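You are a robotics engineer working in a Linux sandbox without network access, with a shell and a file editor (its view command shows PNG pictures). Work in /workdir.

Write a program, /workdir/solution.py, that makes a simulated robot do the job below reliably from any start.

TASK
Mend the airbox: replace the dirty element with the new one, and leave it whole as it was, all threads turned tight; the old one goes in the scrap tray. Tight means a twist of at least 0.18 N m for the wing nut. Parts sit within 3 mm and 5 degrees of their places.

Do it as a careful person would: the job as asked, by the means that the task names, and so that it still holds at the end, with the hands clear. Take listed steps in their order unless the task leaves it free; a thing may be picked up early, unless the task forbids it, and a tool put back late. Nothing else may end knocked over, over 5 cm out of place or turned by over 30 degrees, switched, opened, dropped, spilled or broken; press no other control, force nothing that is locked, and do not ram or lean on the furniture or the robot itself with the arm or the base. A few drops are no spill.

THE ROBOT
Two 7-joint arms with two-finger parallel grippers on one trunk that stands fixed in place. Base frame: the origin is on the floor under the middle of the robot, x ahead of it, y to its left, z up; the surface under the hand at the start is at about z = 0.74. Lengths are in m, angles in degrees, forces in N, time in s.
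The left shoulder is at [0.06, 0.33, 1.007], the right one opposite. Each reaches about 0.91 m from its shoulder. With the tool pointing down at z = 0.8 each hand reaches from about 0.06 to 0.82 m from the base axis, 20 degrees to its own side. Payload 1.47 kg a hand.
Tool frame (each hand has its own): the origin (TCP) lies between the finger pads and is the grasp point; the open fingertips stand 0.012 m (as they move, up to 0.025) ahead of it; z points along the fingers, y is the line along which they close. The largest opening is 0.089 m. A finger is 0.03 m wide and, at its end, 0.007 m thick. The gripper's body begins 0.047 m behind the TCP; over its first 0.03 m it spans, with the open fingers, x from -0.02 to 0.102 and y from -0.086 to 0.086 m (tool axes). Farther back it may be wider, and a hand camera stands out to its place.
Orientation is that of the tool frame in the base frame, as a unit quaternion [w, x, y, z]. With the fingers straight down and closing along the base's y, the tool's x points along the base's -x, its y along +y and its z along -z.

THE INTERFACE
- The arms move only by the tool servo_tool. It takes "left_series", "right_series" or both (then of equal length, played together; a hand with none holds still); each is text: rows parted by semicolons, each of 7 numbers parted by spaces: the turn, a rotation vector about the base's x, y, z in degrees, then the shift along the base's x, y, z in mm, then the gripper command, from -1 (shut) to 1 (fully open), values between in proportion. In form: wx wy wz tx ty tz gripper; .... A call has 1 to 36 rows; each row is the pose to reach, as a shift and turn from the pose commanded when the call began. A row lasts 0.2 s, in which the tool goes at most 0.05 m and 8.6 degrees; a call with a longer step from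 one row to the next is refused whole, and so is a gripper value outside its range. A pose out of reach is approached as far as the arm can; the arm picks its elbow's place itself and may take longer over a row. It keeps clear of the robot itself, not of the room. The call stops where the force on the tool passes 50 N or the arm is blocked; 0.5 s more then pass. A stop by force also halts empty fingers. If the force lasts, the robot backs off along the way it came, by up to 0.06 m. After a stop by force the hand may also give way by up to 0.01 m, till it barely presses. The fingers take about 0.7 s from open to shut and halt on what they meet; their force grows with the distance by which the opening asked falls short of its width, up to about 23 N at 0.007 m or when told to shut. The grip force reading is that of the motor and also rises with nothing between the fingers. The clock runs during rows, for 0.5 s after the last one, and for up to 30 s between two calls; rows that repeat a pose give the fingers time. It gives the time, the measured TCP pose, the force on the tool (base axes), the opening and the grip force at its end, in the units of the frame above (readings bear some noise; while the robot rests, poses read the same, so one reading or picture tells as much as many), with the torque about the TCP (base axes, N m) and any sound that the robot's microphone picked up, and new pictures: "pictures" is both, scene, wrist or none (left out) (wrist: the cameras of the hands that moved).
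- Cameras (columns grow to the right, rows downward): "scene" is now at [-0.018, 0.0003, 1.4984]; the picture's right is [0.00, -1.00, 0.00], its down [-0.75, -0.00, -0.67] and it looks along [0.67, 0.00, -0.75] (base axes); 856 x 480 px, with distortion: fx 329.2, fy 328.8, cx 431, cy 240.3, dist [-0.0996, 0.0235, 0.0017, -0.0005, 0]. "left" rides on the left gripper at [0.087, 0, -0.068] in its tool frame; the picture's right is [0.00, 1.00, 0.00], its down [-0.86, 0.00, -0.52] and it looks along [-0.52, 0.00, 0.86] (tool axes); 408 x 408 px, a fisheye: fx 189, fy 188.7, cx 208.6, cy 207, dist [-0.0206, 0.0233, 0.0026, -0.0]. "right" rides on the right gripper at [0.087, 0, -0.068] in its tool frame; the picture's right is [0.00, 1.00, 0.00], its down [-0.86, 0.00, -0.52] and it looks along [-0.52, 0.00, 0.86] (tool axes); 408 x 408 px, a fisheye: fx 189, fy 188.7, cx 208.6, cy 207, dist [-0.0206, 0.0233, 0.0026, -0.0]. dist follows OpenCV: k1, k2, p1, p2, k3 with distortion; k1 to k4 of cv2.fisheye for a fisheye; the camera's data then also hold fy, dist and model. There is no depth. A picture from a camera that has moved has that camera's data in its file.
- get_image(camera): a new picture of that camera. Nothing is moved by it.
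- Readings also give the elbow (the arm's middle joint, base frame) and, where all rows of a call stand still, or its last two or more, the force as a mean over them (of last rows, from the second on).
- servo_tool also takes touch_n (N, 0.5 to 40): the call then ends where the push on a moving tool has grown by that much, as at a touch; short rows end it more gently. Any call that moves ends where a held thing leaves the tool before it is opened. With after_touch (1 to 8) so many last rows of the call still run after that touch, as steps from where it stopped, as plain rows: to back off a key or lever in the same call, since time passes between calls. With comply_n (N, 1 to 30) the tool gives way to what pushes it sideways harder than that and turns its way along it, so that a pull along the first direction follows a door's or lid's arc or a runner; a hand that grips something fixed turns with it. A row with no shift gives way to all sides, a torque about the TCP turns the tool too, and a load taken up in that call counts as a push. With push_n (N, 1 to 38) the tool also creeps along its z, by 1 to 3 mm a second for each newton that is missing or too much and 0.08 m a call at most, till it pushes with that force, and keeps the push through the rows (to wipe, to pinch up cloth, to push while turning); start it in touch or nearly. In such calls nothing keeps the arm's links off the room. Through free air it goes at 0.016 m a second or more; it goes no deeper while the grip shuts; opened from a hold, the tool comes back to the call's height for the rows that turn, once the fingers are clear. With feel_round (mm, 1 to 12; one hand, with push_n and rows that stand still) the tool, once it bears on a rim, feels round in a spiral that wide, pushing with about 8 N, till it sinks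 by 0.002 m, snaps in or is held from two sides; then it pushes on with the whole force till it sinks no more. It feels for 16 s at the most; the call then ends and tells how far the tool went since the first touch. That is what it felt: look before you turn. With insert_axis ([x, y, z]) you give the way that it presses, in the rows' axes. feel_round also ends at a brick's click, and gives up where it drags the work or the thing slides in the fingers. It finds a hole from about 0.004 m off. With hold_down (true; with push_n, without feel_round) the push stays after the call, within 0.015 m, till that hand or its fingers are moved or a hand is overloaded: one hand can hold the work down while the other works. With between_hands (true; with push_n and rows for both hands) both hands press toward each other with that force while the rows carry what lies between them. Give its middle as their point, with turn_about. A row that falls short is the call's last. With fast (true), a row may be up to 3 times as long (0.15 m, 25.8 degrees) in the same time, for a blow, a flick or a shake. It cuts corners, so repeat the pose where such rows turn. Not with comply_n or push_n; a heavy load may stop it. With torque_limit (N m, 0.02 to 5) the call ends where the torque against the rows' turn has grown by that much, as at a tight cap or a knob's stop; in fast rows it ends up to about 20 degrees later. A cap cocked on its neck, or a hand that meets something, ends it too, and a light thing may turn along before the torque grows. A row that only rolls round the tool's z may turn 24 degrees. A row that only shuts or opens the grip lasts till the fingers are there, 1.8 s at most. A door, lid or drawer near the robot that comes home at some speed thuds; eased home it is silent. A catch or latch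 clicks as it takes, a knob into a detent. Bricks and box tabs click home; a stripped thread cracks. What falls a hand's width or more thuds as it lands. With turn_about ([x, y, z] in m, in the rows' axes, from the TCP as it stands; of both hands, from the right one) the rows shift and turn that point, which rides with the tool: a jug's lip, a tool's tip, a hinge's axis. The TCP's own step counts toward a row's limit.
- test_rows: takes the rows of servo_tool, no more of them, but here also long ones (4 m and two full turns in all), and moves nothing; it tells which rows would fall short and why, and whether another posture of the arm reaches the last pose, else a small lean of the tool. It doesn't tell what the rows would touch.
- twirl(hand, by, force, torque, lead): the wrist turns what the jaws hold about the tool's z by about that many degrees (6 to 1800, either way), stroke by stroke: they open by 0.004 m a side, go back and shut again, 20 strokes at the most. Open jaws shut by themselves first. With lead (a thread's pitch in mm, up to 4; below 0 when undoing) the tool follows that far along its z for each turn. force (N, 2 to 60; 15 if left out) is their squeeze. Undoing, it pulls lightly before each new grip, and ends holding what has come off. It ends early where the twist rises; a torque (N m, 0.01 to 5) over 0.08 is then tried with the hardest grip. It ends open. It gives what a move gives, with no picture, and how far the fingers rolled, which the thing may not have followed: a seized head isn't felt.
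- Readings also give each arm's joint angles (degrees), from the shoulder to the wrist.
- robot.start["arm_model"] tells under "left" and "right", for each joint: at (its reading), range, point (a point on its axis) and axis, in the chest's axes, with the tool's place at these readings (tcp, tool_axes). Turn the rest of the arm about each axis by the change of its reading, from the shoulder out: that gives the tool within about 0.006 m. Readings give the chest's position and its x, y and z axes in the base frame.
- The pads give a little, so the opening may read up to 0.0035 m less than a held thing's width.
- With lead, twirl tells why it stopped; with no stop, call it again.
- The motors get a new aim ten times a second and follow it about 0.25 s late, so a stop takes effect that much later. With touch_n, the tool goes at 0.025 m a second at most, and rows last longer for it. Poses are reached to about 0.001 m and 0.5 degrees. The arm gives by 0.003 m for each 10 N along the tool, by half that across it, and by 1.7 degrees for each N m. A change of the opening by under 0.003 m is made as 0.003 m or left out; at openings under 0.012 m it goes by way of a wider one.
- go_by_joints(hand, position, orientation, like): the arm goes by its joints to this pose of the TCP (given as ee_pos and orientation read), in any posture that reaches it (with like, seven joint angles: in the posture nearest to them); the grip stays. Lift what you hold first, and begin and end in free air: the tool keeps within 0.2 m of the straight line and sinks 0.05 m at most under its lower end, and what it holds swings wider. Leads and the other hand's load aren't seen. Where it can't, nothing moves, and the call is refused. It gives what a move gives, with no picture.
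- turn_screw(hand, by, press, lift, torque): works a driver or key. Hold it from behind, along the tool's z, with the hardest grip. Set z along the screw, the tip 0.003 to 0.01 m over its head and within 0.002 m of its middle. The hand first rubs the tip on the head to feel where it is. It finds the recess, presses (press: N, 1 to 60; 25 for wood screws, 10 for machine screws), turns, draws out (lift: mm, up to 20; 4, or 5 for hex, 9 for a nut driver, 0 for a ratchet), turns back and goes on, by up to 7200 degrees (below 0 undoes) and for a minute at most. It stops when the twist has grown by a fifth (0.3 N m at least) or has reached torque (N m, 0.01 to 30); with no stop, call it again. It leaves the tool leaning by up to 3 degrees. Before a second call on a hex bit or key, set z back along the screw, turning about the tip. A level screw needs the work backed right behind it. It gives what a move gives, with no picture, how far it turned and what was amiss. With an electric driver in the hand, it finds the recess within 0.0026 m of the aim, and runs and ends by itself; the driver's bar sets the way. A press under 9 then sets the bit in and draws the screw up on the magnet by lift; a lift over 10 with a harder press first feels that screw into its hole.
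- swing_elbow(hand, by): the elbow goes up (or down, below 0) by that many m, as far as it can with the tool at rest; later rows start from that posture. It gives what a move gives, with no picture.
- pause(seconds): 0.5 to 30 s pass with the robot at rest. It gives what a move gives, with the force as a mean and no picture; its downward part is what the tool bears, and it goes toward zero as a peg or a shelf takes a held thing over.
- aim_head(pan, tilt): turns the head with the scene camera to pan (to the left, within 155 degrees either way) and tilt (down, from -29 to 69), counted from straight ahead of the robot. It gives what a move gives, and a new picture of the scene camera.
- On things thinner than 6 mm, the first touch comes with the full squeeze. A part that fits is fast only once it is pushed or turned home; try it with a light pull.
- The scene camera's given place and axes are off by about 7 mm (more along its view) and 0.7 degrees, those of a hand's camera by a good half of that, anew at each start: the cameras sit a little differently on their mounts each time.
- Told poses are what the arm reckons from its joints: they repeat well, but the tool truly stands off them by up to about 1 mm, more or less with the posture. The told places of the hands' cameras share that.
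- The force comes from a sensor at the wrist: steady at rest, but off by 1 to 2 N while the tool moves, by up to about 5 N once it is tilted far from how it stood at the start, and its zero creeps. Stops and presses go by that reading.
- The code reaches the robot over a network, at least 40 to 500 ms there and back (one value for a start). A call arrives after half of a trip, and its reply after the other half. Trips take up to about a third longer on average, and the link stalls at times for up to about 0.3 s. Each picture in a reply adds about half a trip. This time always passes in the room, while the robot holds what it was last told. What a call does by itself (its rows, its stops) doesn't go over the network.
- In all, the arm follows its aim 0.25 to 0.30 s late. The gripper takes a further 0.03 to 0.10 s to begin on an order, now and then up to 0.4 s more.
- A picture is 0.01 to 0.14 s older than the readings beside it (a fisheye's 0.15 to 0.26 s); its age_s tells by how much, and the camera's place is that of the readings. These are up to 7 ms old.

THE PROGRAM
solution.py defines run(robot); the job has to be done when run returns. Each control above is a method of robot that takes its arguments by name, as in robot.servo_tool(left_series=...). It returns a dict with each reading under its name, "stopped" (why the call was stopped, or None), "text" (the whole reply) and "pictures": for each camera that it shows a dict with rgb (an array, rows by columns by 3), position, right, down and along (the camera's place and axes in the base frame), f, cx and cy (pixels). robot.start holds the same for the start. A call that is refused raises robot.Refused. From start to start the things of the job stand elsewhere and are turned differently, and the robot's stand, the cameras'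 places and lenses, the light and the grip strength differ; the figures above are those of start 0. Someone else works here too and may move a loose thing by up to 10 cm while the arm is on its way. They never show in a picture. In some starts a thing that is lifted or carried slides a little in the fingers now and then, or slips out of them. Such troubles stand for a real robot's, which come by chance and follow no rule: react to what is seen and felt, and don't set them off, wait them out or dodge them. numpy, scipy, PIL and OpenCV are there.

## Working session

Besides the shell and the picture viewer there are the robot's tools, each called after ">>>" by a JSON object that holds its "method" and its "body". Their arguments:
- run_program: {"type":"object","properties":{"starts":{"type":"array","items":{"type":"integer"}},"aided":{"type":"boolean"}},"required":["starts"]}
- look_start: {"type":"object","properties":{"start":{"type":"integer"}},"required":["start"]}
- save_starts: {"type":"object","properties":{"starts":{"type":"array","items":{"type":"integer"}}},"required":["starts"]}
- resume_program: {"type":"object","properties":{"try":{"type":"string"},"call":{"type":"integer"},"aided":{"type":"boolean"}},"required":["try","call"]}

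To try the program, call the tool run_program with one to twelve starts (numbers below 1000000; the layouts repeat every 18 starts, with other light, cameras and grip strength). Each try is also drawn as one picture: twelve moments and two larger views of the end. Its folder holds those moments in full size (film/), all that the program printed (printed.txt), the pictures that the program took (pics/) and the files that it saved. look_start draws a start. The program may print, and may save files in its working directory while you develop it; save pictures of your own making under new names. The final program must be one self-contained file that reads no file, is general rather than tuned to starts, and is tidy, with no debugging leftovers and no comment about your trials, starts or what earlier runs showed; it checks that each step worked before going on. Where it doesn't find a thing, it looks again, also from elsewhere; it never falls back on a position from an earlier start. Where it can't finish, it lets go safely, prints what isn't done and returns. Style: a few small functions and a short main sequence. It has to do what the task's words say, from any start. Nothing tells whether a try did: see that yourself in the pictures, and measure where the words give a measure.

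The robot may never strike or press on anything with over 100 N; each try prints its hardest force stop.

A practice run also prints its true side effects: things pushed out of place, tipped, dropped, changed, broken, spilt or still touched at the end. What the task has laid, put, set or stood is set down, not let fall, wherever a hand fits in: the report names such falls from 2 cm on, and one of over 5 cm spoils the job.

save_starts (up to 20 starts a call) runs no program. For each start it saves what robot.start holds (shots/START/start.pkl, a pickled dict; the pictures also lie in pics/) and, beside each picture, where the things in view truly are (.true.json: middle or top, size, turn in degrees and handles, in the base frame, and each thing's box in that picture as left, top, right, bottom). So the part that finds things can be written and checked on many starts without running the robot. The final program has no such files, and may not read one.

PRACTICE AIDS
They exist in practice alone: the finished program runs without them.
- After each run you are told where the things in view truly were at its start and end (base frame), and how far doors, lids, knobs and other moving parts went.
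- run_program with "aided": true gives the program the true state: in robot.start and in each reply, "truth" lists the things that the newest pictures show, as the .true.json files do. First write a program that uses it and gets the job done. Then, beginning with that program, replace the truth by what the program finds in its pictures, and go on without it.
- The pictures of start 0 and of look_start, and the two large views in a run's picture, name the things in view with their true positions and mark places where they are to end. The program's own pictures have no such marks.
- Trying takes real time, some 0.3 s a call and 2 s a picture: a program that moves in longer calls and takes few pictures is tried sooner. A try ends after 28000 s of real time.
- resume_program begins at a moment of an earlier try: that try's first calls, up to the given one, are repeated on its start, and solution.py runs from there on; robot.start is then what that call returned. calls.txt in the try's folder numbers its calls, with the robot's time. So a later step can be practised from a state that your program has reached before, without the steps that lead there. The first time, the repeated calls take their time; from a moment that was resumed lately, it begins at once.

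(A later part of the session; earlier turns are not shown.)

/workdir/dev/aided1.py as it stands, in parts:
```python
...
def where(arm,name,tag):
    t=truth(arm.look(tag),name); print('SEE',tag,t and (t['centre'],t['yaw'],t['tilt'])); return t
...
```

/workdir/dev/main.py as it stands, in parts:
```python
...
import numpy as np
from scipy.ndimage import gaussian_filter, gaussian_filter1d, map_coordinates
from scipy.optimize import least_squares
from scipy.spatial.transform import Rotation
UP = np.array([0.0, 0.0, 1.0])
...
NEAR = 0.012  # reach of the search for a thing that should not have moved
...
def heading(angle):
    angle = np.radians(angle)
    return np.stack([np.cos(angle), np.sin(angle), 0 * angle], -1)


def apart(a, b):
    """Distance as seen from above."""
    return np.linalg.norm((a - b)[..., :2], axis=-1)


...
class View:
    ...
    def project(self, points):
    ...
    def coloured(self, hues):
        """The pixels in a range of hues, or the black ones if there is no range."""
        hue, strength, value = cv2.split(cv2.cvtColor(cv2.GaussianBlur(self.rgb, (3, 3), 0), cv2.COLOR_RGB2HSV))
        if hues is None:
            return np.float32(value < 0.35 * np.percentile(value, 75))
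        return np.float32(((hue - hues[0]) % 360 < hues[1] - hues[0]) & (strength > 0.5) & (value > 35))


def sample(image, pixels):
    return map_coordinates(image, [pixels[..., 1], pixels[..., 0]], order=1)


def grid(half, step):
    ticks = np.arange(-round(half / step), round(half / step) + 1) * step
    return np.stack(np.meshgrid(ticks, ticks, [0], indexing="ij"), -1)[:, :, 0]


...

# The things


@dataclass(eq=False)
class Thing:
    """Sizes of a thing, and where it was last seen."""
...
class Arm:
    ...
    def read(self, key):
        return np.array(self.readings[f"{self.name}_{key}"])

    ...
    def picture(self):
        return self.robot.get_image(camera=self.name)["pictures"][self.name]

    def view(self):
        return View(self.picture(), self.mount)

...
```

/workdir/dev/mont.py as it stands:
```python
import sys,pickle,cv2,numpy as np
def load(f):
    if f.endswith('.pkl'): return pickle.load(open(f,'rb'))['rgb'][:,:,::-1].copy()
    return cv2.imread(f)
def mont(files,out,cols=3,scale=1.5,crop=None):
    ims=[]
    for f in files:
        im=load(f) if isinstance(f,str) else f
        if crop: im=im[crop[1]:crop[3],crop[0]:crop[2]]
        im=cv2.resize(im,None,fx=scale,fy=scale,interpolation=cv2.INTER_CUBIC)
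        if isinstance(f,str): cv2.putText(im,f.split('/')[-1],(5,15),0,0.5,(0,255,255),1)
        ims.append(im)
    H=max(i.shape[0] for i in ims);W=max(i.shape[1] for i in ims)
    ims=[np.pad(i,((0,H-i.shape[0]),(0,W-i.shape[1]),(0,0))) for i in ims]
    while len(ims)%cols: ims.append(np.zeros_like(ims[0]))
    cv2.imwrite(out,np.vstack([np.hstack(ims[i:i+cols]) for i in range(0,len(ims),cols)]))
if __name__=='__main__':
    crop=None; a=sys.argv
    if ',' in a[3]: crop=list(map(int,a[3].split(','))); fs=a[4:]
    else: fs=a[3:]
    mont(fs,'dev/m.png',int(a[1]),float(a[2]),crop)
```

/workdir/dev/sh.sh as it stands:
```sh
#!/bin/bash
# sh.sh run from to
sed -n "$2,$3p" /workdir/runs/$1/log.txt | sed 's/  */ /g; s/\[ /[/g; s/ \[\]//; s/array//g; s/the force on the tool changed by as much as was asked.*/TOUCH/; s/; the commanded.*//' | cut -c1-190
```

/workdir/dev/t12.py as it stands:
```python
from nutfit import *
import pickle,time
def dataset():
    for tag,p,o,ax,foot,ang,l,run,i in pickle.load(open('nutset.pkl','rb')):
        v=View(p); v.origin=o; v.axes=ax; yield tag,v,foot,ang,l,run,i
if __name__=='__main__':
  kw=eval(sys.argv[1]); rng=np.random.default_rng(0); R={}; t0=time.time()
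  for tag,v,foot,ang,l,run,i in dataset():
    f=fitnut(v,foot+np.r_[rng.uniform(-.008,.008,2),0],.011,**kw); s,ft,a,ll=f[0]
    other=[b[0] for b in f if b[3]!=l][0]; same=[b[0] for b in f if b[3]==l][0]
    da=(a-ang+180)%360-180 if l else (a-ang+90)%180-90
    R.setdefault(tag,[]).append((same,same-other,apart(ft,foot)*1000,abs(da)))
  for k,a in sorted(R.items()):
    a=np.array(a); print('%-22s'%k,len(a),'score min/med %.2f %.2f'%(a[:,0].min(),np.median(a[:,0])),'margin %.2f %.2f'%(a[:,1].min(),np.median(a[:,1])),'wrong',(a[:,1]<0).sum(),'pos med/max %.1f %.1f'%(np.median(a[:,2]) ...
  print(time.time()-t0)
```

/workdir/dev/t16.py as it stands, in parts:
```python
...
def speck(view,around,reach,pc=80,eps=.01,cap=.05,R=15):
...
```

```bash
cd /workdir; for f in $(grep -l 'slipped' runs/*/log.txt); do r=$(basename $(dirname $f)); echo "== $r $(grep 'STEP remove_nut' $f | sed 's/  */ /g' | cut -c1-60)"; for n in $(grep -n 'slipped' $f | cut -d: -f1 | head -3); do dev/sh.sh $r $((n-2)) $((n-1)) | cut -c1-170; done; done; for s in 23 11 14 18 20 21 3 5; do echo $s; grep -v J7 runs/024_start$s/printed.txt | cut -c1-150; done
```

```text
== 012_start1 STEP remove_nut [array([ 624.8, -101.4, 740.2]), array([624.
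310 r [624.5 -100.7 862.3] yaw -68 op 39.6 F [0.1 0.4 -0.2] Tz 0.0 J7 -109.0 
 SEE lid True reach 0.012 [623.5 -99.8 827.6] lean 0.1 ang 0 ('err', ([-0.5, 0.2, 0.6]), -90.0, 0)
== 014_start16 STEP remove_nut [array([576.4, 1.1, 740. ]), array([575.2, -
257 r [574.3 -0.4 900.5] d [-0.5 -0.2 0.4] yaw -60 op 4.0 F [-0.1 0.3 -0.3] Tz -0.01 J7 -97.3 nut z 0.873 yaw -60.0 
258 r [574.4 -0.2 929.5] d [-0.4 0. -0.5] yaw -60 op 4.0 F [0.1 0.1 -0.1] Tz 0.01 J7 -96.6 HELD wing nut err [0.9 0. -0. ] tilt 0 nut z 0.902 yaw -60.0 
== 024_start23 STEP remove_nut [array([ 573.5, -101.4, 740.5]), array([574.
267 r [574.5 -99.8 930.2] d [-0.4 0.1 -0.3] yaw -60 op 3.8 F [0.3 0.1 -0.1] Tz 0.0 J7 -89.3 ey -302 HELD wing nut err [0.5 -0.1 0.3] tilt 0 nut z 0.903 yaw -60.0 
271 r [347.4 46.9 930.6] d [-0.9 -0.1 0.1] yaw -150 op 3.8 F [0.2 0.1 -0.3] Tz 0.0 J7 24.4 ey -281 HELD wing nut err [0.4 0.1 -0.1] tilt 0 nut z 0.903 yaw -150.0 
== 025_start41 STEP remove_nut [array([ 575.4, -100.2, 740.4]), array([ 575
267 r [339.8 -235.8 930.2] d [-0.9 -0.7 -0.2] yaw -150 op 4.0 F [-0.5 0.3 0.3] Tz 0.0 J7 -22.4 ey -308 
 TUCK right [-67. -308.2 1275.1] [-57.9 -341. 1280. ] [-0.8 -0.3 -0.4]
23
Trying again: the wing nut slipped out of the fingers
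  leaned [365.    0.2 763.8] [  16.   25.    9.  143.  108.   58. -169.]
EXC Mishap('stopped in row 12 (right hand): the held thing left the tool; the commanded pose is now the measured one')
11
  leaned [365.3   0.  763.1] [  47.   27.  -22.  144.  113.   70. -165.]
14
  leaned [ 465.2 -120.6  763.6] [  -2.   51.   43.  112.   96.   28. -160.]
EXC Mishap('stopped in row 7 (left hand): the held thing left the tool; the commanded pose is now the measured one')
18
  leaned [ 465.2 -120.6  763.6] [  -3.   51.   44.  112.   96.   28. -160.]
20
  leaned [365.   -0.4 764.3] [  42.   26.  -17.  144.  112.   68. -165.]
EXC Mishap('stopped in row 28 (right hand): the held thing left the tool; the commanded pose is now the measured one')
21
  leaned [ 364.1 -121.   763.5] [   5.   40.   38.  127.  119.   36. -175.]
3
  leaned [ 365.2 -120.2  764. ] [  21.   34.   21.  129.  120.   46. -169.]
EXC Mishap('stopped in row 5 (left hand): the held thing left the tool; the commanded pose is now the measured one')
5
  leaned [365.1  -0.3 763.3] [  15.   25.   10.  143.  108.   57. -169.]
```

```bash
cd /workdir; for r in 014_start16 024_start23 025_start41; do echo == $r; n=$(grep -n 'slipped' runs/$r/log.txt | cut -d: -f1 | head -1); dev/sh.sh $r $((n-1)) $((n+7)) | cut -c1-200; done; for s in 23 14 20 3; do echo == $s; tail -4 runs/024_start$s/log.txt | sed 's/  */ /g' | cut -c1-200; done
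```

```text
== 014_start16
258 r [574.4 -0.2 929.5] d [-0.4 0. -0.5] yaw -60 op 4.0 F [0.1 0.1 -0.1] Tz 0.01 J7 -96.6 HELD wing nut err [0.9 0. -0. ] tilt 0 nut z 0.902 yaw -60.0 
MISHAP the wing nut slipped out of the fingers
261 r [364.1 -169.9 929.1] d [0. 0. 0.] yaw -150 op 0.0 F [-0.4 0.3 0.4] Tz 0.01 J7 10.4 HELD wing nut err [10.7 52. -155.6] tilt 116 12 (right hand): the held thing left the tool
263 r [364.3 -169.9 928.9] d [0.2 0. -0.2] yaw -150 op 20.8 F [-0.2 0.2 0. ] Tz 0.01 J7 10.3 
266 r [364.5 -169.3 929.9] d [0.2 0.7 -0.1] yaw -62 op 58.7 F [0. -0.1 0.2] Tz 0.0 J7 -68.5 
 SEE wing nut False reach 0.003 q 0.00 [364.3 -170. 891.1] lean 0.0 ang -60 ('err', ([-10.7, -52. , 155.6]), -133.0, 116)
 SEE wing nut False reach 0.07 q 0.00 [364.3 -170. 891.1] lean 0.0 ang -60 ('err', ([-10.7, -52. , 155.6]), -133.0, 116)
 SEE wing nut False reach 0.16 q 0.12 [364.3 -170. 891.1] lean 0.0 ang -60 ('err', ([-10.7, -52. , 155.6]), -133.0, 116)
268 r [264.7 -170.2 930.2] d [0.4 -0.2 0.2] yaw -52 op 58.7 F [0.1 0.1 0.2] Tz 0.01 J7 -66.0 
== 024_start23
271 r [347.4 46.9 930.6] d [-0.9 -0.1 0.1] yaw -150 op 3.8 F [0.2 0.1 -0.3] Tz 0.0 J7 24.4 ey -281 HELD wing nut err [0.4 0.1 -0.1] tilt 0 nut z 0.903 yaw -150.0 
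MISHAP the wing nut slipped out of the fingers
272 r [348. 46.3 817.1] d [0. 0. 0.] yaw -150 op 0.0 F [0.4 -0.2 0. ] Tz 0.01 J7 30.7 ey -256 HELD wing nut err [0. -0.3 -39.6] tilt 0 nut z 0.75 yaw -149.0 5 (right hand): the held thing le
 TUCK left [-68.1 370.1 1273.1] [-68. 370. 1273.1] [-0.1 -0.3 -0.8]
274 r [347.8 46.5 817.4] d [-0.2 0.2 0.3] yaw -150 op 20.8 F [0.2 0.1 -0.1] Tz 0.0 J7 30.7 ey -256 nut z 0.75 yaw -149.0 
277 r [347.8 46.7 931.1] d [-0.2 0.4 0.6] yaw -150 op 20.8 F [0.3 0. -0.1] Tz 0.0 J7 24.1 ey -281 nut z 0.75 yaw -149.0 
280 r [347.5 46.4 930.6] d [-0.5 0.1 0.1] yaw -38 op 58.9 F [0.4 0. -0.1] Tz 0.0 J7 -87.9 ey -282 nut z 0.75 yaw -149.0 
 SEE wing nut False reach 0.003 q -0.04 [348. 46.3 779.1] lean 0.0 ang -60 ('err', ([-0. , 0.3, 39.6]), -149.0, 0)
 SEE wing nut False reach 0.07 q 0.00 [348. 46.3 779.1] lean 0.0 ang -60 ('err', ([-0. , 0.3, 39.6]), -149.0, 0)
== 025_start41
 TUCK right [-67. -308.2 1275.1] [-57.9 -341. 1280. ] [-0.8 -0.3 -0.4]
MISHAP the wing nut slipped out of the fingers
270 r [339.9 -236. 811.2] d [0. 0. 0.] yaw -150 op 0.0 F [-0.7 0.4 0.5] Tz 0.0 J7 -15.4 ey -326 6 (right hand): the held thing left the tool
 TUCK left [-69.1 371.9 1272. ] [-69.1 371.9 1272. ] [-0.3 0.3 0. ]
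272 r [340. -236. 811.4] d [0.1 0. 0.2] yaw -150 op 20.8 F [-0.6 0.4 0.4] Tz 0.0 J7 -15.4 ey -326 
274 r [339.3 -236.1 930.4] d [-0.6 -0.1 0. ] yaw -150 op 20.8 F [-0.8 0.5 0.3] Tz -0.01 J7 -16.0 ey -342 
277 r [339.6 -235.9 930.4] d [-0.4 0.1 0. ] yaw -71 op 58.8 F [-0.6 0.3 0.4] Tz 0.0 J7 -86.0 ey -387 
 SEE wing nut False reach 0.003 q 0.00 [340. -236. 773.2] lean 0.0 ang -60 None
 SEE wing nut False reach 0.07 q 0.00 [340. -236. 773.2] lean 0.0 ang -60 None
== 23
410 r [ 417.1 -252.2 765.5] d [ 0.1 -0.2 0. ] yaw -276 op 38.1 F [ 0.3 -0.2 0. ] Tz 0.0 J7 108.8 ey -317 [] nut z 0.746 yaw 175.0 
413 r [ 417.3 -251.8 931.3] d [0.3 0.2 0.8] yaw -276 op 38.1 F [ 0.7 -0.1 -0.2] Tz 0.0 J7 106.8 ey -329 [] nut z 0.912 yaw 174.0 
MISHAP stopped in row 12 (right hand): the held thing left the tool; the commanded pose is now the measured one
416 r [ 356.6 -106.9 930.6] d [0. 0. 0.] yaw -188 op 0.0 F [ 0.3 0.4 -0.2] Tz 0.0 J7 42.4 ey -338 [] 12 (right hand): the held thing left the tool; the commanded pose is now the measured 
== 14
322 l [ 462.1 -122.2 764.6] d [-0.9 0.8 -0. ] yaw 284 op 38.1 F [ 0.4 -0.6 0. ] Tz -0.01 J7 139.6 ey 120 [] nut z 0.746 yaw 13.0 
325 l [ 462.8 -122.5 929.6] d [-0.2 0.5 0. ] yaw 284 op 38.1 F [ 0.1 -0.6 -0.1] Tz -0.02 J7 143.5 ey 162 [] nut z 0.912 yaw 13.0 
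MISHAP stopped in row 7 (left hand): the held thing left the tool; the commanded pose is now the measured one
327 l [ 463.2 -105.4 929. ] d [0. 0. 0.] yaw 229 op 0.0 F [ 0.2 -0.6 -0.2] Tz -0.01 J7 90.6 ey 184 [] 7 (left hand): the held thing left the tool; the commanded pose is now the measured o 
== 20
374 r [364.7 2.8 765.2] d [ 0.7 -0.2 -0.1] yaw -269 op 38.1 F [-0.5 0.1 0.4] Tz 0.0 J7 137.0 ey -230 [] nut z 0.746 yaw -179.0 
377 r [364. 2.9 930.3] d [ 0. -0.1 0. ] yaw -269 op 38.1 F [-0.4 -0.1 0.2] Tz -0.01 J7 136.7 ey -296 [] nut z 0.911 yaw -179.0 
MISHAP stopped in row 28 (right hand): the held thing left the tool; the commanded pose is now the measured one
384 r [ 374.7 -133.3 930.1] d [0. 0. 0.] yaw -52 op 0.0 F [-0.6 0.3 0.8] Tz -0.01 J7 -89.8 ey -378 [] 28 (right hand): the held thing left the tool; the commanded pose is now the measured 
== 3
395 l [372.8 -67.3 765.8] d [-0.2 0.7 -0.1] yaw 129 op 58.7 F [ 0. 0. -0.2] Tz 0.0 J7 -6.4 ey 177 [] nut z 0.746 yaw -141.0 
397 l [372.8 -67.3 765.9] d [-0.2 0.7 0. ] yaw 129 op 38.0 F [ 0. -0.1 0. ] Tz 0.0 J7 -6.4 ey 177 [] nut z 0.746 yaw -141.0 
MISHAP stopped in row 5 (left hand): the held thing left the tool; the commanded pose is now the measured one
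398 l [372.3 -67.7 844.1] d [0. 0. 0.] yaw 129 op 0.0 F [-0.4 0. -0.2] Tz 0.0 J7 -3.9 ey 213 [] 5 (left hand): the held thing left the tool; the commanded pose is now the measured o 
```

```bash
cd /workdir; cp dev/main.py dev/main_025.py; python3 - <<'E'
s=open('dev/main.py').read()
def rep(a,b):
    global s
    assert s.count(a)==1,(s.count(a),a); s=s.replace(a,b)
rep("from scipy.ndimage import gaussian_filter, gaussian_filter1d, map_coordinates\n",
    "from scipy.ndimage import gaussian_filter, gaussian_filter1d, map_coordinates, maximum_filter, percentile_filter\n")
rep('''

# The things

''','''

def slopes(view, blur):
    """The slope of the picture's brightness, as complex numbers."""
    down, right = np.gradient(gaussian_filter(np.log(view.rgb.mean(2) + 20), blur))
    return right + 1j * down


def specks(view, around, reach):
    """The few places that stand out most from plain bench all round them."""
    points = grid(reach, 0.002) + around
    rough = np.minimum(sample(abs(slopes(view, 1)), view.project(points + 0.008 * UP)), 0.05)
    ring = percentile_filter(gaussian_filter(rough, 1), 85, footprint=abs(apart(grid(15, 1), 0) - 15) < 0.5)
    score = gaussian_filter(rough, 4) / (ring + 0.01)
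    peaks = score == maximum_filter(score, 15)
    return points[peaks][np.argsort(-score[peaks])[:4]]


def nut_edges(lying):
    """The edges that show on the nut as it stands or lies, in short pieces round its foot."""
    def wings(corners, face):
        steps = np.arange(0, len(corners) - 0.9, 1 / 3)
        r, z = (np.interp(steps, range(len(corners)), c) for c in np.transpose(corners))
        return [np.c_[side * r, face + 0 * r, z] for side in (-1, 1)]

    def circle(r, z, pieces):
        return r * heading(np.linspace(0, 360, pieces + 1)) + z * UP

    corners = [(6, 10.5), (10.5, 19.5), (15, 21), (19, 19), (19, 11), (10.5, 2)]
    if lying:
        tip = Rotation.from_euler("x", -116, degrees=True)
        curves = [tip.apply(c - 10.5 * UP) + 6 * UP for c in (*wings(corners, -2), circle(11, 0, 24))]
    else:
        curves = [*wings(corners[1:4], -2), *wings(corners[1:4], 2), circle(2.5, 10.5, 12), circle(6, 10.5, 24),
                  circle(11, 2, 16)]
    return np.vstack([np.stack([c[:-1], c[1:]], 1) for c in curves]) / 1000


def fit_outline(view, foot, lying):
    """The nut's best place near this foot, as (agreement of the edges' directions, foot, angle, lying)."""
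    blur = max(0.001 * view.picture["f"] / np.linalg.norm(foot - view.origin), 0.8)
    slope = blur * (slopes(view, blur) - slopes(view, 4 * blur))
    grain, angle = slope**2 / (abs(slope) ** 2 + 0.02**2), 0
    for reach, step, turns in ((NEAR, 0.002, np.arange(0, 360, 10)), (0.002, 0.0005, np.arange(-10, 11, 2))):
        feet, edges = grid(reach, step).reshape(-1, 3) + foot, nut_edges(lying)
        turned = Rotation.from_euler("z", angle + turns[:, None], degrees=True).as_matrix()
        ends = view.project(foot + np.einsum("aij,kej->akei", turned, edges))
        pixels = ends.mean(2) + (view.project(feet) - view.project(foot))[:, None, None]
        along = np.angle((ends[:, :, 1] - ends[:, :, 0]) @ [1, 1j])
        score = -(sample(grain, pixels) * np.exp(-2j * along)).real.mean(-1)
        i, j = np.unravel_index(score.argmax(), score.shape)
        foot, angle = feet[i], angle + turns[j]
    return score.max(), foot, angle, lying


# The things

''')
open('dev/main.py','w').write(s)
E
cd dev; cat > t18.py <<'E'
from t12 import *
DS=list(dataset()); rng=np.random.default_rng(0); R={}; t0=time.time()
for tag,v,foot,ang,l,run,i in DS:
    if '0.86' in tag or '0.89' in tag: continue
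    wide=tag in('L hover','U after wing nut 0.75','U other 0.75')
    if wide:
        around=np.r_[v.origin[:2],foot[2]]+.6*(foot-v.origin)*[1,1,0]
        if abs(around-foot).max()>.19: continue
        sp=specks(v,around,.2)
    else: sp=[foot+np.r_[rng.uniform(-.006,.006,2),0]]
    F=[fit_outline(v,s,k) for s in sp for k in (False,True)]
    s,ft,a,ll=max(F,key=lambda f:f[0]); fa=max([0]+[f[0] for f in F if apart(f[1],foot)>.03])
    da=(a-ang+180)%360-180 if l else 0
    R.setdefault(tag,[]).append((s,ll!=l,apart(ft,foot)*1000,abs(da),fa,np.argmin([apart(x,foot) for x in sp])))
for k,a in sorted(R.items()):
    a=np.array(a); print('%-22s'%k,len(a),'score',np.percentile(a[:,0],[0,5,50]),'wrong',a[:,1].sum(),'pos',np.percentile(a[:,2],[50,95,100]),'ang',np.percentile(a[:,3],[50,95,100]),'false',np.percentile(a[:,4],[50,90,100]),'rank',np.bincount(a[:,5].astype(int)))
print(time.time()-t0)
E
python3 t18.py
```

```text
L at                   24 score [0.41 0.41 0.59] wrong 0.0 pos [1.95 6.16 8.1 ] ang [  1.5  123.85 132.  ] false [0. 0. 0.] rank [24]
L hover                48 score [0.37 0.4  0.6 ] wrong 2.0 pos [  1.33 232.5  290.64] ang [  1.  25. 128.] false [0.38 0.44 0.58] rank [33 13  2]
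L mid                  72 score [0.33 0.42 0.66] wrong 0.0 pos [1.27 2.24 4.68] ang [ 1.  3. 15.] false [0. 0. 0.] rank [72]
L pre                  24 score [0.54 0.55 0.59] wrong 0.0 pos [1.28 2.6  2.79] ang [1.   3.85 4.  ] false [0. 0. 0.] rank [24]
U after wing nut 0.75  6 score [0.48 0.52 0.64] wrong 0.0 pos [1.61 2.28 2.32] ang [0. 0. 0.] false [0.37 0.41 0.43] rank [4 2]
U at wing nut 0.75     6 score [0.59 0.6  0.63] wrong 0.0 pos [1.91 2.59 2.61] ang [0. 0. 0.] false [0. 0. 0.] rank [6]
U held wing nut 0.76   6 score [0.42 0.43 0.46] wrong 0.0 pos [1.17 1.75 1.85] ang [0. 0. 0.] false [0. 0. 0.] rank [6]
U other 0.75           71 score [0.37 0.44 0.59] wrong 1.0 pos [ 1.6   3.19 65.32] ang [0. 0. 0.] false [0.38 0.41 0.44] rank [70  1]
U pre wing nut 0.75    12 score [0.64 0.64 0.71] wrong 0.0 pos [1.55 2.15 2.36] ang [0. 0. 0.] false [0. 0. 0.] rank [12]
76.47390031814575
```

```bash
cd /workdir/dev; cat > t19.py <<'E'
from t12 import *
from mont import mont
DS=list(dataset())
def specks2(view,around,reach,pc=85,inc=1,cap=.05,eps=.01,sg=4,dark=0):
    points=grid(reach,.002)+around
    sl=sample(slopes(view,1),view.project(points+.008*UP)); rough=np.minimum(abs(sl),cap)
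    ring=percentile_filter(gaussian_filter(rough,1),pc,footprint=abs(apart(grid(15,1),0)-15)<.5)
    score=(gaussian_filter(rough,sg)-inc*abs(gaussian_filter(rough*np.exp(2j*np.angle(sl)),sg)))/(ring+eps)
    return points,score
for kw in eval(sys.argv[1]):
    rows=[]; ims=[]
    for tag,v,foot,ang,l,run,i in DS:
        if tag not in('L hover','U after wing nut 0.75','U other 0.75'): continue
        around=np.r_[v.origin[:2],foot[2]]+.6*(foot-v.origin)*[1,1,0]
        if abs(around-foot).max()>.17: continue
        P,sc=specks2(v,around,.2,**kw); d=apart(P,foot)
        a=np.where(d<.025,sc,0); b=np.where(d>=.025,sc,0)
        rows.append((a.max(),b.max(),d.ravel()[a.argmax()]*1000,l))
        im=v.picture['rgb'][:,:,::-1].copy()
        for s,col in((a,(0,255,0)),(b,(0,0,255))): cv2.circle(im,tuple(np.int32(v.project(P.reshape(-1,3)[s.argmax()]))),16,col,1)
        cv2.putText(im,'%.2f %.2f'%rows[-1][:2],(5,20),0,.6,(0,255,255),1); ims.append(im)
    r=np.array(rows); print(kw,len(r),'true L',np.percentile(r[r[:,3]>0,0],[0,10,50]),'true U',np.percentile(r[r[:,3]==0,0],[0,10,50]),'false',np.percentile(r[:,1],[50,90,100]),'lost',(r[:,0]<r[:,1]).sum(),'pos',np.percentile(r[:,2],[50,90,100]))
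o=np.argsort(r[:,0]/r[:,1])[:12]; mont([ims[i] for i in o],'m.png',4,.85)
E
python3 t19.py "[dict(inc=0),dict(inc=0,pc=100),dict(pc=100),dict(pc=70),dict(sg=5),dict(eps=.02),dict(cap=.08),dict()]"
```

```text
{'inc': 0} 125 true L [1.32 1.41 1.6 ] true U [1.51 1.73 2.14] false [1.56 1.94 2.57] lost 21 pos [ 5.19  8.01 10.38]
{'inc': 0, 'pc': 100} 125 true L [1.15 1.21 1.38] true U [1.02 1.22 1.56] false [0.82 1.41 2.3 ] lost 12 pos [ 4.28  6.78 11.22]
{'pc': 100} 125 true L [0.8  0.94 1.11] true U [0.86 1.02 1.33] false [0.73 0.8  1.9 ] lost 5 pos [3.59 5.88 9.22]
{'pc': 70} 125 true L [1.16 1.28 1.47] true U [1.4  1.66 2.07] false [1.14 1.8  2.22] lost 29 pos [ 5.87 11.34 15.7 ]
{'sg': 5} 125 true L [0.96 1.06 1.22] true U [1.12 1.36 1.61] false [0.72 1.02 1.98] lost 10 pos [ 4.96  7.93 11.21]
{'eps': 0.02} 125 true L [0.74 0.78 0.95] true U [0.87 1.03 1.19] false [0.65 0.74 1.38] lost 5 pos [ 4.27  7.79 11.29]
{'cap': 0.08} 125 true L [1.29 1.43 1.75] true U [1.57 2.09 2.57] false [0.85 1.5  3.14] lost 7 pos [ 4.42  7.73 11.29]
{} 125 true L [0.99 1.06 1.3 ] true U [1.15 1.42 1.78] false [0.76 1.05 2.16] lost 7 pos [ 4.66  7.79 11.29]
```

View /workdir/dev/m.png

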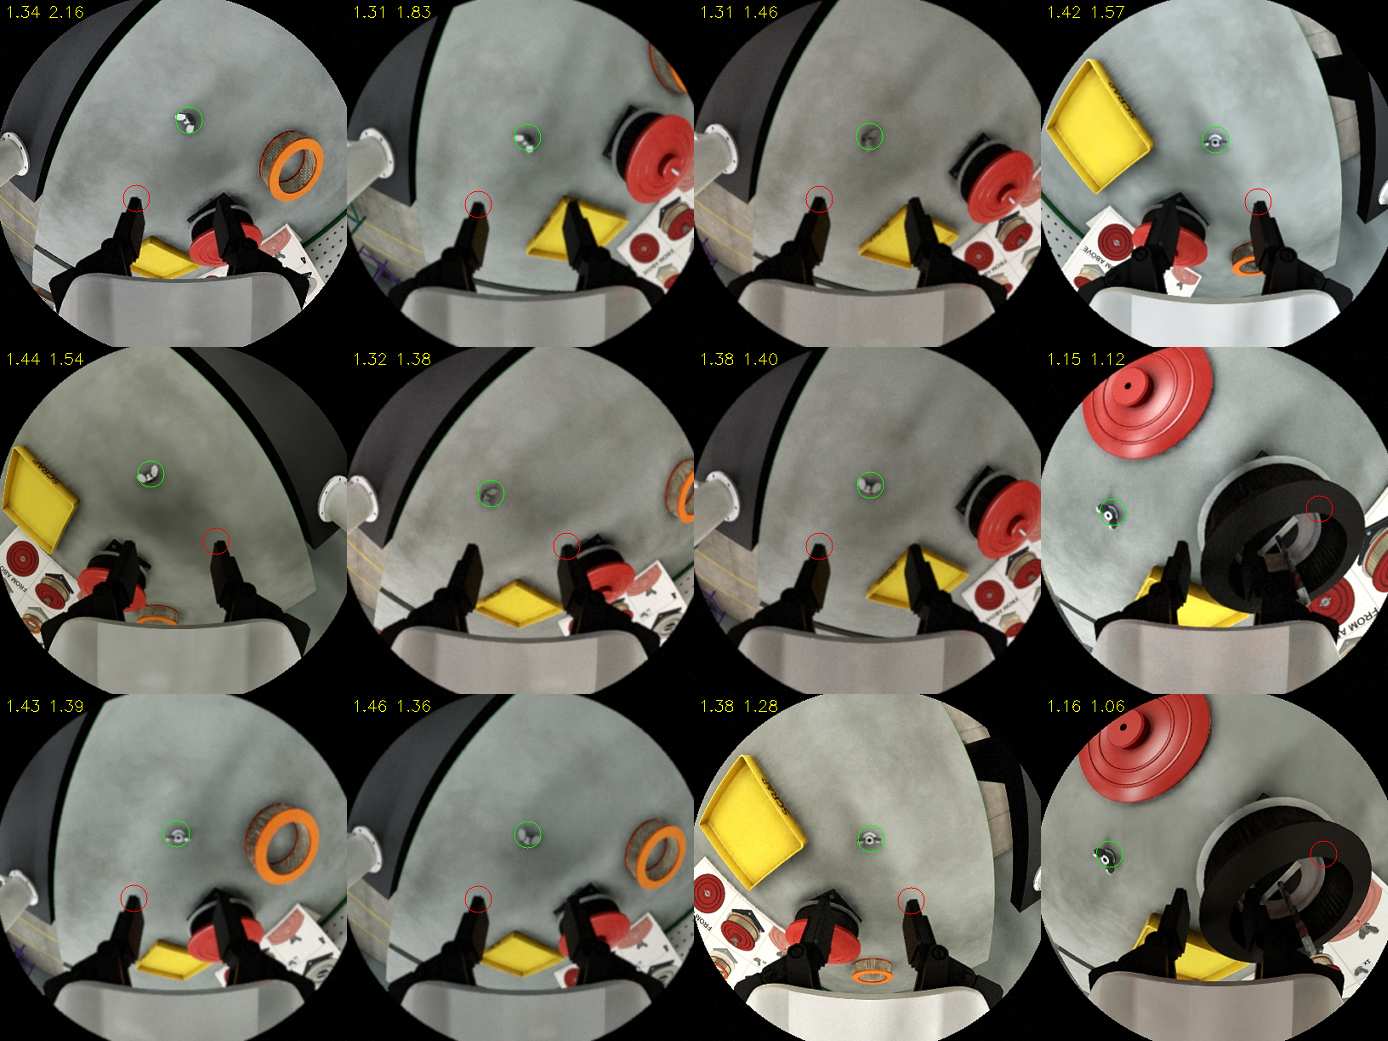

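```bash
cd /workdir/dev; python3 - <<'E'
s=open('t19.py').read()
s=s.replace("ring=percentile_filter(gaussian_filter(rough,1),","dk=sample(view.coloured(None),view.project(points+.008*UP))\n    ring=percentile_filter(gaussian_filter(rough,1)+dark*dk,").replace("dark=0):","dark=.05,border=0):").replace("    return points,score","    if border: score[:15]=score[-15:]=score[:,:15]=score[:,-15:]=0\n    return points,score")
open('t19.py','w').write(s)
E
python3 t19.py "[dict(inc=0,pc=100),dict(pc=100),dict(pc=92),dict(pc=85,sg=5),dict(pc=85,cap=.08),dict(pc=85,cap=.08,eps=.02),dict(pc=85,cap=1,eps=.02),dict(pc=85)]"
```

```text
{'inc': 0, 'pc': 100} 125 true L [1.15 1.21 1.38] true U [1.02 1.22 1.56] false [0.81 1.41 2.3 ] lost 12 pos [ 4.28  6.78 11.22]
{'pc': 100} 125 true L [0.8  0.94 1.11] true U [0.86 1.02 1.33] false [0.56 0.77 1.9 ] lost 5 pos [3.59 5.88 9.22]
{'pc': 92} 125 true L [0.87 1.01 1.21] true U [0.98 1.33 1.53] false [0.62 0.81 2.1 ] lost 6 pos [4.14 5.96 9.7 ]
{'pc': 85, 'sg': 5} 125 true L [0.96 1.06 1.22] true U [1.12 1.36 1.61] false [0.65 1.02 1.98] lost 10 pos [ 4.96  7.93 11.21]
{'pc': 85, 'cap': 0.08} 125 true L [1.29 1.43 1.75] true U [1.57 2.09 2.57] false [0.75 1.41 3.14] lost 7 pos [ 4.42  7.73 11.29]
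{'pc': 85, 'cap': 0.08, 'eps': 0.02} 125 true L [0.96 1.07 1.3 ] true U [1.23 1.53 1.74] false [0.64 1.   2.  ] lost 5 pos [ 4.14  7.62 11.29]
{'pc': 85, 'cap': 1, 'eps': 0.02} 125 true L [1.08 1.25 1.77] true U [1.96 2.57 3.55] false [1.21 3.11 6.94] lost 17 pos [ 3.76  5.88 10.38]
{'pc': 85} 125 true L [0.99 1.06 1.3 ] true U [1.15 1.42 1.78] false [0.67 0.98 2.16] lost 7 pos [ 4.66  7.79 11.29]
```

View /workdir/dev/m.png

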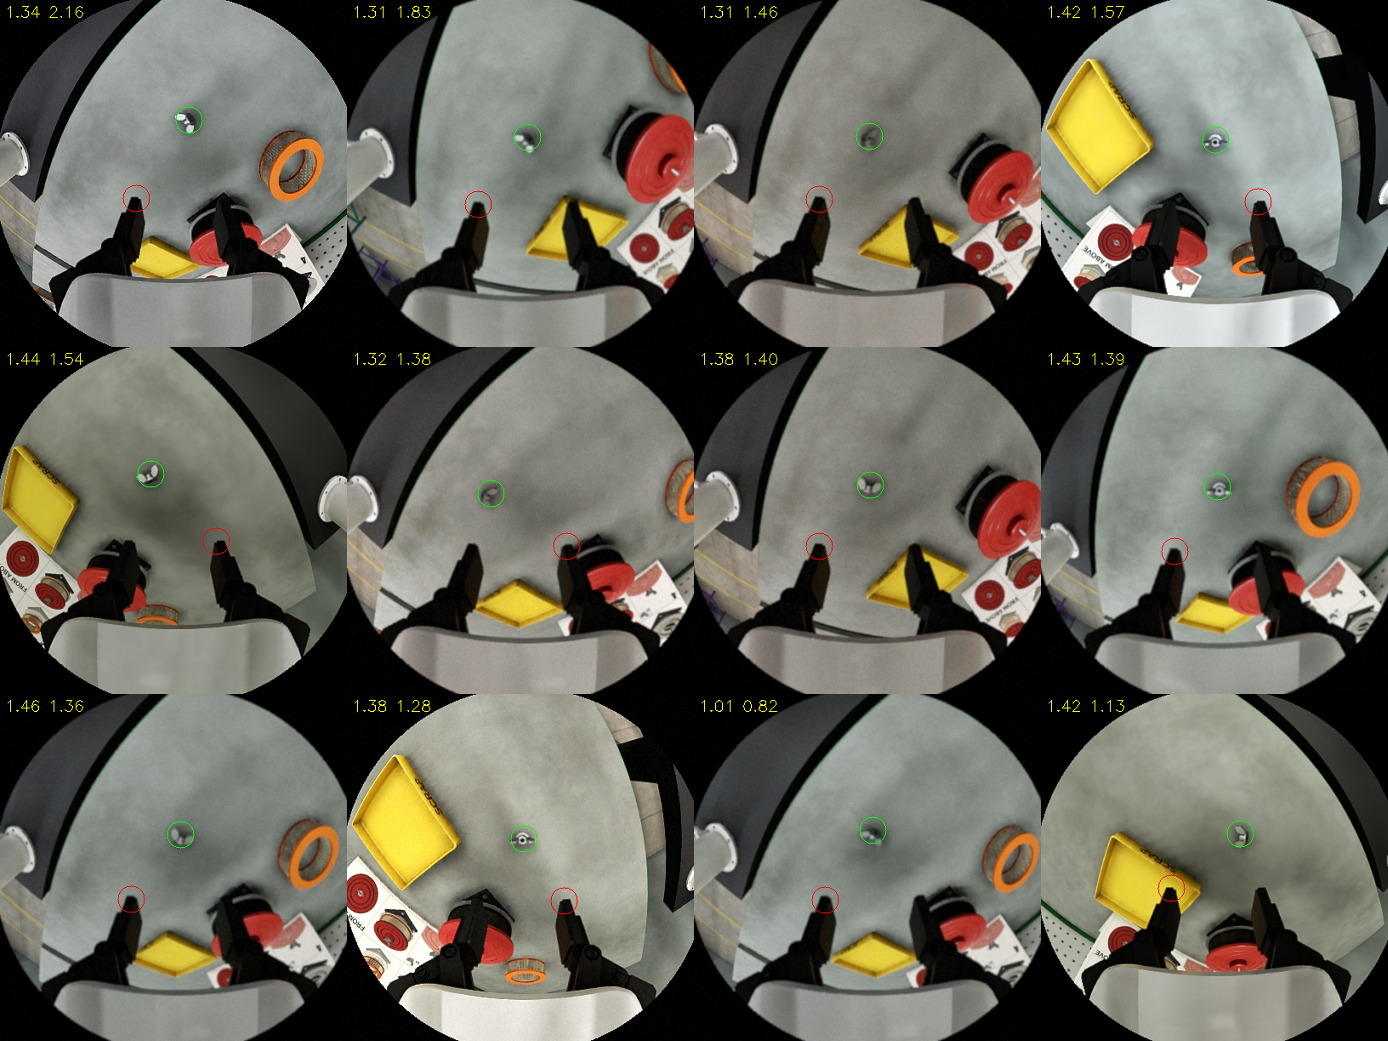

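```bash
cd /workdir/dev; sed -i 's/border=0/border=1/; s/P,sc=specks2(v,around,.2,/P,sc=specks2(v,around,.23,/' t19.py; python3 t19.py "[dict(inc=0,pc=100,dark=0),dict(pc=100,dark=0),dict(pc=92,dark=0),dict(pc=85,dark=0),dict(pc=100),dict(pc=92),dict(pc=85,cap=.08,eps=.02),dict(pc=85)]"
```

```text
{'inc': 0, 'pc': 100, 'dark': 0} 125 true L [1.15 1.21 1.38] true U [1.02 1.22 1.56] false [0.82 0.83 0.86] lost 0 pos [ 4.28  6.78 11.22]
{'pc': 100, 'dark': 0} 125 true L [0.8  0.94 1.11] true U [0.86 1.02 1.33] false [0.72 0.77 0.8 ] lost 0 pos [3.59 5.88 9.22]
{'pc': 92, 'dark': 0} 125 true L [0.87 1.01 1.21] true U [0.98 1.33 1.53] false [0.73 0.77 0.81] lost 0 pos [4.14 5.96 9.7 ]
{'pc': 85, 'dark': 0} 125 true L [0.99 1.06 1.3 ] true U [1.15 1.42 1.78] false [0.76 0.81 0.93] lost 0 pos [ 4.66  7.79 11.29]
{'pc': 100} 125 true L [0.8  0.94 1.11] true U [0.86 1.02 1.33] false [0.5  0.69 0.79] lost 0 pos [3.59 5.88 9.22]
{'pc': 92} 125 true L [0.87 1.01 1.21] true U [0.98 1.33 1.53] false [0.59 0.7  0.81] lost 0 pos [4.14 5.96 9.7 ]
{'pc': 85, 'cap': 0.08, 'eps': 0.02} 125 true L [0.96 1.07 1.3 ] true U [1.23 1.53 1.74] false [0.62 0.72 0.94] lost 0 pos [ 4.14  7.62 11.29]
{'pc': 85} 125 true L [0.99 1.06 1.3 ] true U [1.15 1.42 1.78] false [0.63 0.76 0.9 ] lost 0 pos [ 4.66  7.79 11.29]
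```

View /workdir/dev/m.png

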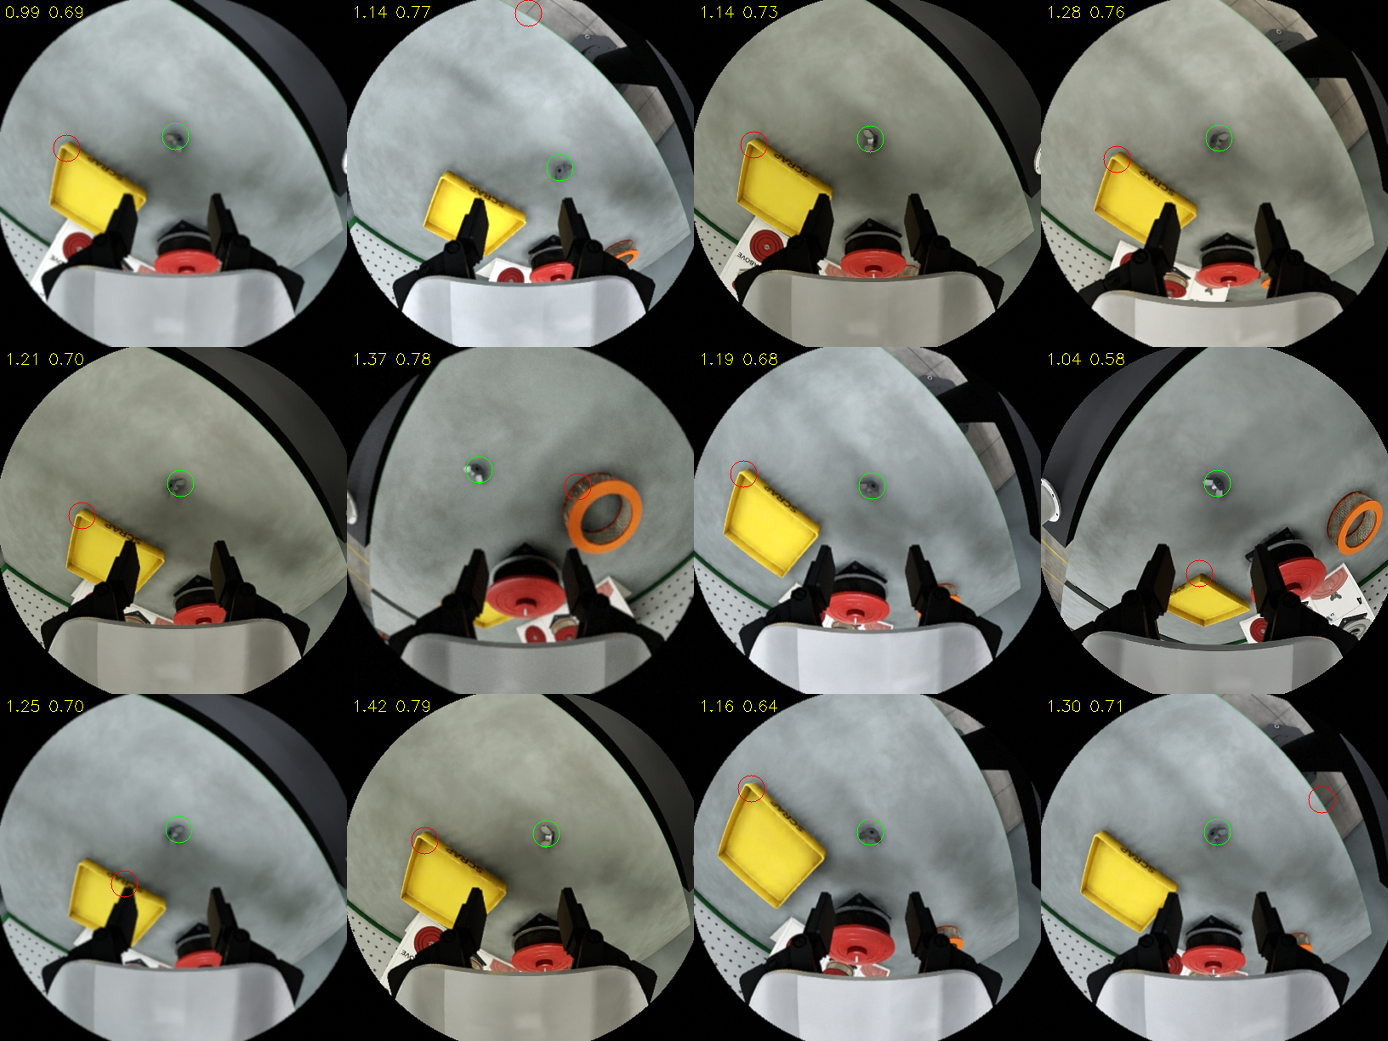

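```bash
cd /workdir; python3 - <<'E'
s=open('dev/main.py').read()
def rep(a,b):
    global s
    assert s.count(a)==1,(s.count(a),a); s=s.replace(a,b)
def between(a,b,new):
    global s
    i=s.index(a); j=s.index(b,i); s=s[:i]+new+s[j:]
rep(", maximum_filter, percentile_filter",", maximum_filter")
between("def specks(","def nut_edges(",'''def speck(view, around, reach):
    """The place that is roughest against the bench all round it, and its contrast."""
    points = grid(reach + 0.03, 0.002) + around
    rough = np.minimum(sample(abs(slopes(view, 1)), view.project(points + 0.008 * UP)), 0.05)
    ring = maximum_filter(gaussian_filter(rough, 1), footprint=abs(apart(grid(15, 1), 0) - 15) < 0.5)
    fit, points = (gaussian_filter(rough, 4) / (ring + 0.01))[15:-15, 15:-15], points[15:-15, 15:-15]
    return points.reshape(-1, 3)[fit.argmax()], fit.max()


''')
open('dev/main.py','w').write(s)
E
cd dev; cat > t18.py <<'E'
from t12 import *
import main,inspect
src=inspect.getsource(main.fit_outline)
DS=list(dataset())
for a,b in [('','')]+eval(sys.argv[1]):
  exec(src.replace(a,b) if a else src); print(b)
  rng=np.random.default_rng(0); R={}; t0=time.time()
  for tag,v,foot,ang,l,run,i in DS:
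    if '0.86' in tag or '0.89' in tag: continue
    wide=tag in('L hover','U after wing nut 0.75','U other 0.75'); c=0
    if wide:
        around=np.r_[v.origin[:2],foot[2]]+.6*(foot-v.origin)*[1,1,0]
        if abs(around-foot).max()>.19: continue
        sp,c=speck(v,around,.2)
    else: sp=foot+np.r_[rng.uniform(-.006,.006,2),0]
    F=[fit_outline(v,sp,k) for k in (False,True)]
    s,ft,a,ll=max(F,key=lambda f:f[0])
    da=(a-ang+180)%360-180 if l else 0
    R.setdefault(tag,[]).append((s,ll!=l,apart(ft,foot)*1000,abs(da),c))
  for k,a in sorted(R.items()):
    a=np.array(a); print('  %-22s'%k,len(a),'score',np.percentile(a[:,0],[0,5,50]),'wrong',a[:,1].sum(),'pos',np.percentile(a[:,2],[50,95,100]),'ang',np.percentile(a[:,3],[50,95,100]),'speck',np.percentile(a[:,4],[0,10]))
  print(time.time()-t0)
E
python3 t18.py "[('(NEAR, 0.002, np.arange(0, 360, 10))','(NEAR, 0.0015, np.arange(0, 360, 6))'),('max(0.001 *','max(0.0014 *'),('max(0.001 *','max(0.0007 *')]"
```

```text
  L at                   24 score [0.99 0.99 0.99] wrong 16.0 pos [ 9.52 17.67 18.59] ang [109. 173. 179.] speck [0. 0.]
  L hover                48 score [0.95 0.96 0.98] wrong 44.0 pos [ 7.91 15.45 15.96] ang [ 71.5 177.  179. ] speck [1.16 1.23]
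  L mid                  72 score [0.96 0.97 0.99] wrong 68.0 pos [ 8.18 13.59 16.38] ang [ 96. 173. 178.] speck [0. 0.]
  L pre                  24 score [0.99 0.99 0.99] wrong 24.0 pos [ 9.4  11.7  12.09] ang [106.  121.7 123. ] speck [0. 0.]
  U after wing nut 0.75  6 score [0.98 0.98 0.98] wrong 0.0 pos [ 7.44 15.37 15.48] ang [0. 0. 0.] speck [1.35 1.44]
  U at wing nut 0.75     6 score [0.99 0.99 0.99] wrong 5.0 pos [ 8.88 10.94 11.19] ang [0. 0. 0.] speck [0. 0.]
  U held wing nut 0.76   6 score [0.99 0.99 0.99] wrong 6.0 pos [6.74 7.96 7.97] ang [0. 0. 0.] speck [0. 0.]
  U other 0.75           71 score [0.96 0.98 0.99] wrong 14.0 pos [ 7.35 14.26 16.76] ang [0. 0. 0.] speck [1.04 1.22]
  U pre wing nut 0.75    12 score [0.98 0.99 0.99] wrong 3.0 pos [7.36 8.23 8.28] ang [0. 0. 0.] speck [0. 0.]
12.71554684638977
(NEAR, 0.0015, np.arange(0, 360, 6))
  L at                   24 score [0.99 0.99 0.99] wrong 17.0 pos [ 7.23 16.55 18.59] ang [100.  172.7 179. ] speck [0. 0.]
  L hover                48 score [0.95 0.96 0.98] wrong 44.0 pos [ 7.87 15.47 16.97] ang [105.5 178.3 180. ] speck [1.16 1.23]
  L mid                  72 score [0.97 0.98 0.99] wrong 67.0 pos [ 7.69 14.25 16.38] ang [ 88.5  173.35 179.  ] speck [0. 0.]
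  L pre                  24 score [0.99 0.99 0.99] wrong 24.0 pos [ 8.55 12.15 12.73] ang [ 72.   119.85 126.  ] speck [0. 0.]
  U after wing nut 0.75  6 score [0.98 0.98 0.98] wrong 0.0 pos [ 4.87 13.66 15.04] ang [0. 0. 0.] speck [1.35 1.44]
  U at wing nut 0.75     6 score [0.99 0.99 0.99] wrong 4.0 pos [7.18 8.9  8.9 ] ang [0. 0. 0.] speck [0. 0.]
  U held wing nut 0.76   6 score [0.99 0.99 0.99] wrong 5.0 pos [4.6  8.06 8.09] ang [0. 0. 0.] speck [0. 0.]
  U other 0.75           71 score [0.97 0.98 0.99] wrong 12.0 pos [ 7.35 14.86 17.14] ang [0. 0. 0.] speck [1.04 1.22]
  U pre wing nut 0.75    12 score [0.99 0.99 0.99] wrong 4.0 pos [ 7.33 10.22 12.46] ang [0. 0. 0.] speck [0. 0.]
14.630455255508423
max(0.0014 *
  L at                   24 score [0.99 0.99 1.  ] wrong 20.0 pos [ 6.8  16.35 18.19] ang [102.  174.7 179. ] speck [0. 0.]
  L hover                48 score [0.97 0.97 0.99] wrong 45.0 pos [ 7.47 15.43 16.56] ang [ 71.   177.65 180.  ] speck [1.16 1.23]
  L mid                  72 score [0.98 0.98 0.99] wrong 66.0 pos [ 8.1  15.1  16.38] ang [ 69.  173.7 179. ] speck [0. 0.]
  L pre                  24 score [0.99 1.   1.  ] wrong 24.0 pos [ 8.66 12.03 19.39] ang [ 65.5 114.7 118. ] speck [0. 0.]
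  U after wing nut 0.75  6 score [0.98 0.98 0.99] wrong 0.0 pos [ 9.56 15.9  16.19] ang [0. 0. 0.] speck [1.35 1.44]
  U at wing nut 0.75     6 score [0.99 0.99 0.99] wrong 5.0 pos [ 9.72 13.6  13.85] ang [0. 0. 0.] speck [0. 0.]
  U held wing nut 0.76   6 score [0.99 0.99 0.99] wrong 6.0 pos [7.26 8.08 8.11] ang [0. 0. 0.] speck [0. 0.]
  U other 0.75           71 score [0.97 0.98 0.99] wrong 8.0 pos [ 7.79 14.81 16.12] ang [0. 0. 0.] speck [1.04 1.22]
  U pre wing nut 0.75    12 score [0.99 0.99 0.99] wrong 6.0 pos [ 7.24 12.87 17.62] ang [0. 0. 0.] speck [0. 0.]
14.530577421188354
max(0.0007 *
  L at                   24 score [0.98 0.98 0.99] wrong 18.0 pos [ 8.6  17.46 19.31] ang [ 90.  172.4 179. ] speck [0. 0.]
  L hover                48 score [0.95 0.96 0.98] wrong 44.0 pos [ 7.91 15.45 15.96] ang [ 71.5 177.  179. ] speck [1.16 1.23]
  L mid                  72 score [0.95 0.97 0.99] wrong 64.0 pos [ 7.57 13.61 15.16] ang [ 83.  170.8 175. ] speck [0. 0.]
  L pre                  24 score [0.99 0.99 0.99] wrong 23.0 pos [ 8.71 12.42 19.8 ] ang [ 89. 125. 165.] speck [0. 0.]
  U after wing nut 0.75  6 score [0.98 0.98 0.98] wrong 0.0 pos [ 7.44 15.37 15.48] ang [0. 0. 0.] speck [1.35 1.44]
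  U at wing nut 0.75     6 score [0.99 0.99 0.99] wrong 5.0 pos [ 4.55 11.91 12.66] ang [0. 0. 0.] speck [0. 0.]
  U held wing nut 0.76   6 score [0.99 0.99 1.  ] wrong 6.0 pos [6.03 8.06 8.09] ang [0. 0. 0.] speck [0. 0.]
  U other 0.75           71 score [0.96 0.98 0.99] wrong 16.0 pos [ 7.33 14.26 16.76] ang [0. 0. 0.] speck [1.04 1.22]
  U pre wing nut 0.75    12 score [0.98 0.98 0.99] wrong 5.0 pos [ 6.36  9.46 11.11] ang [0. 0. 0.] speck [0. 0.]
12.372461557388306
```

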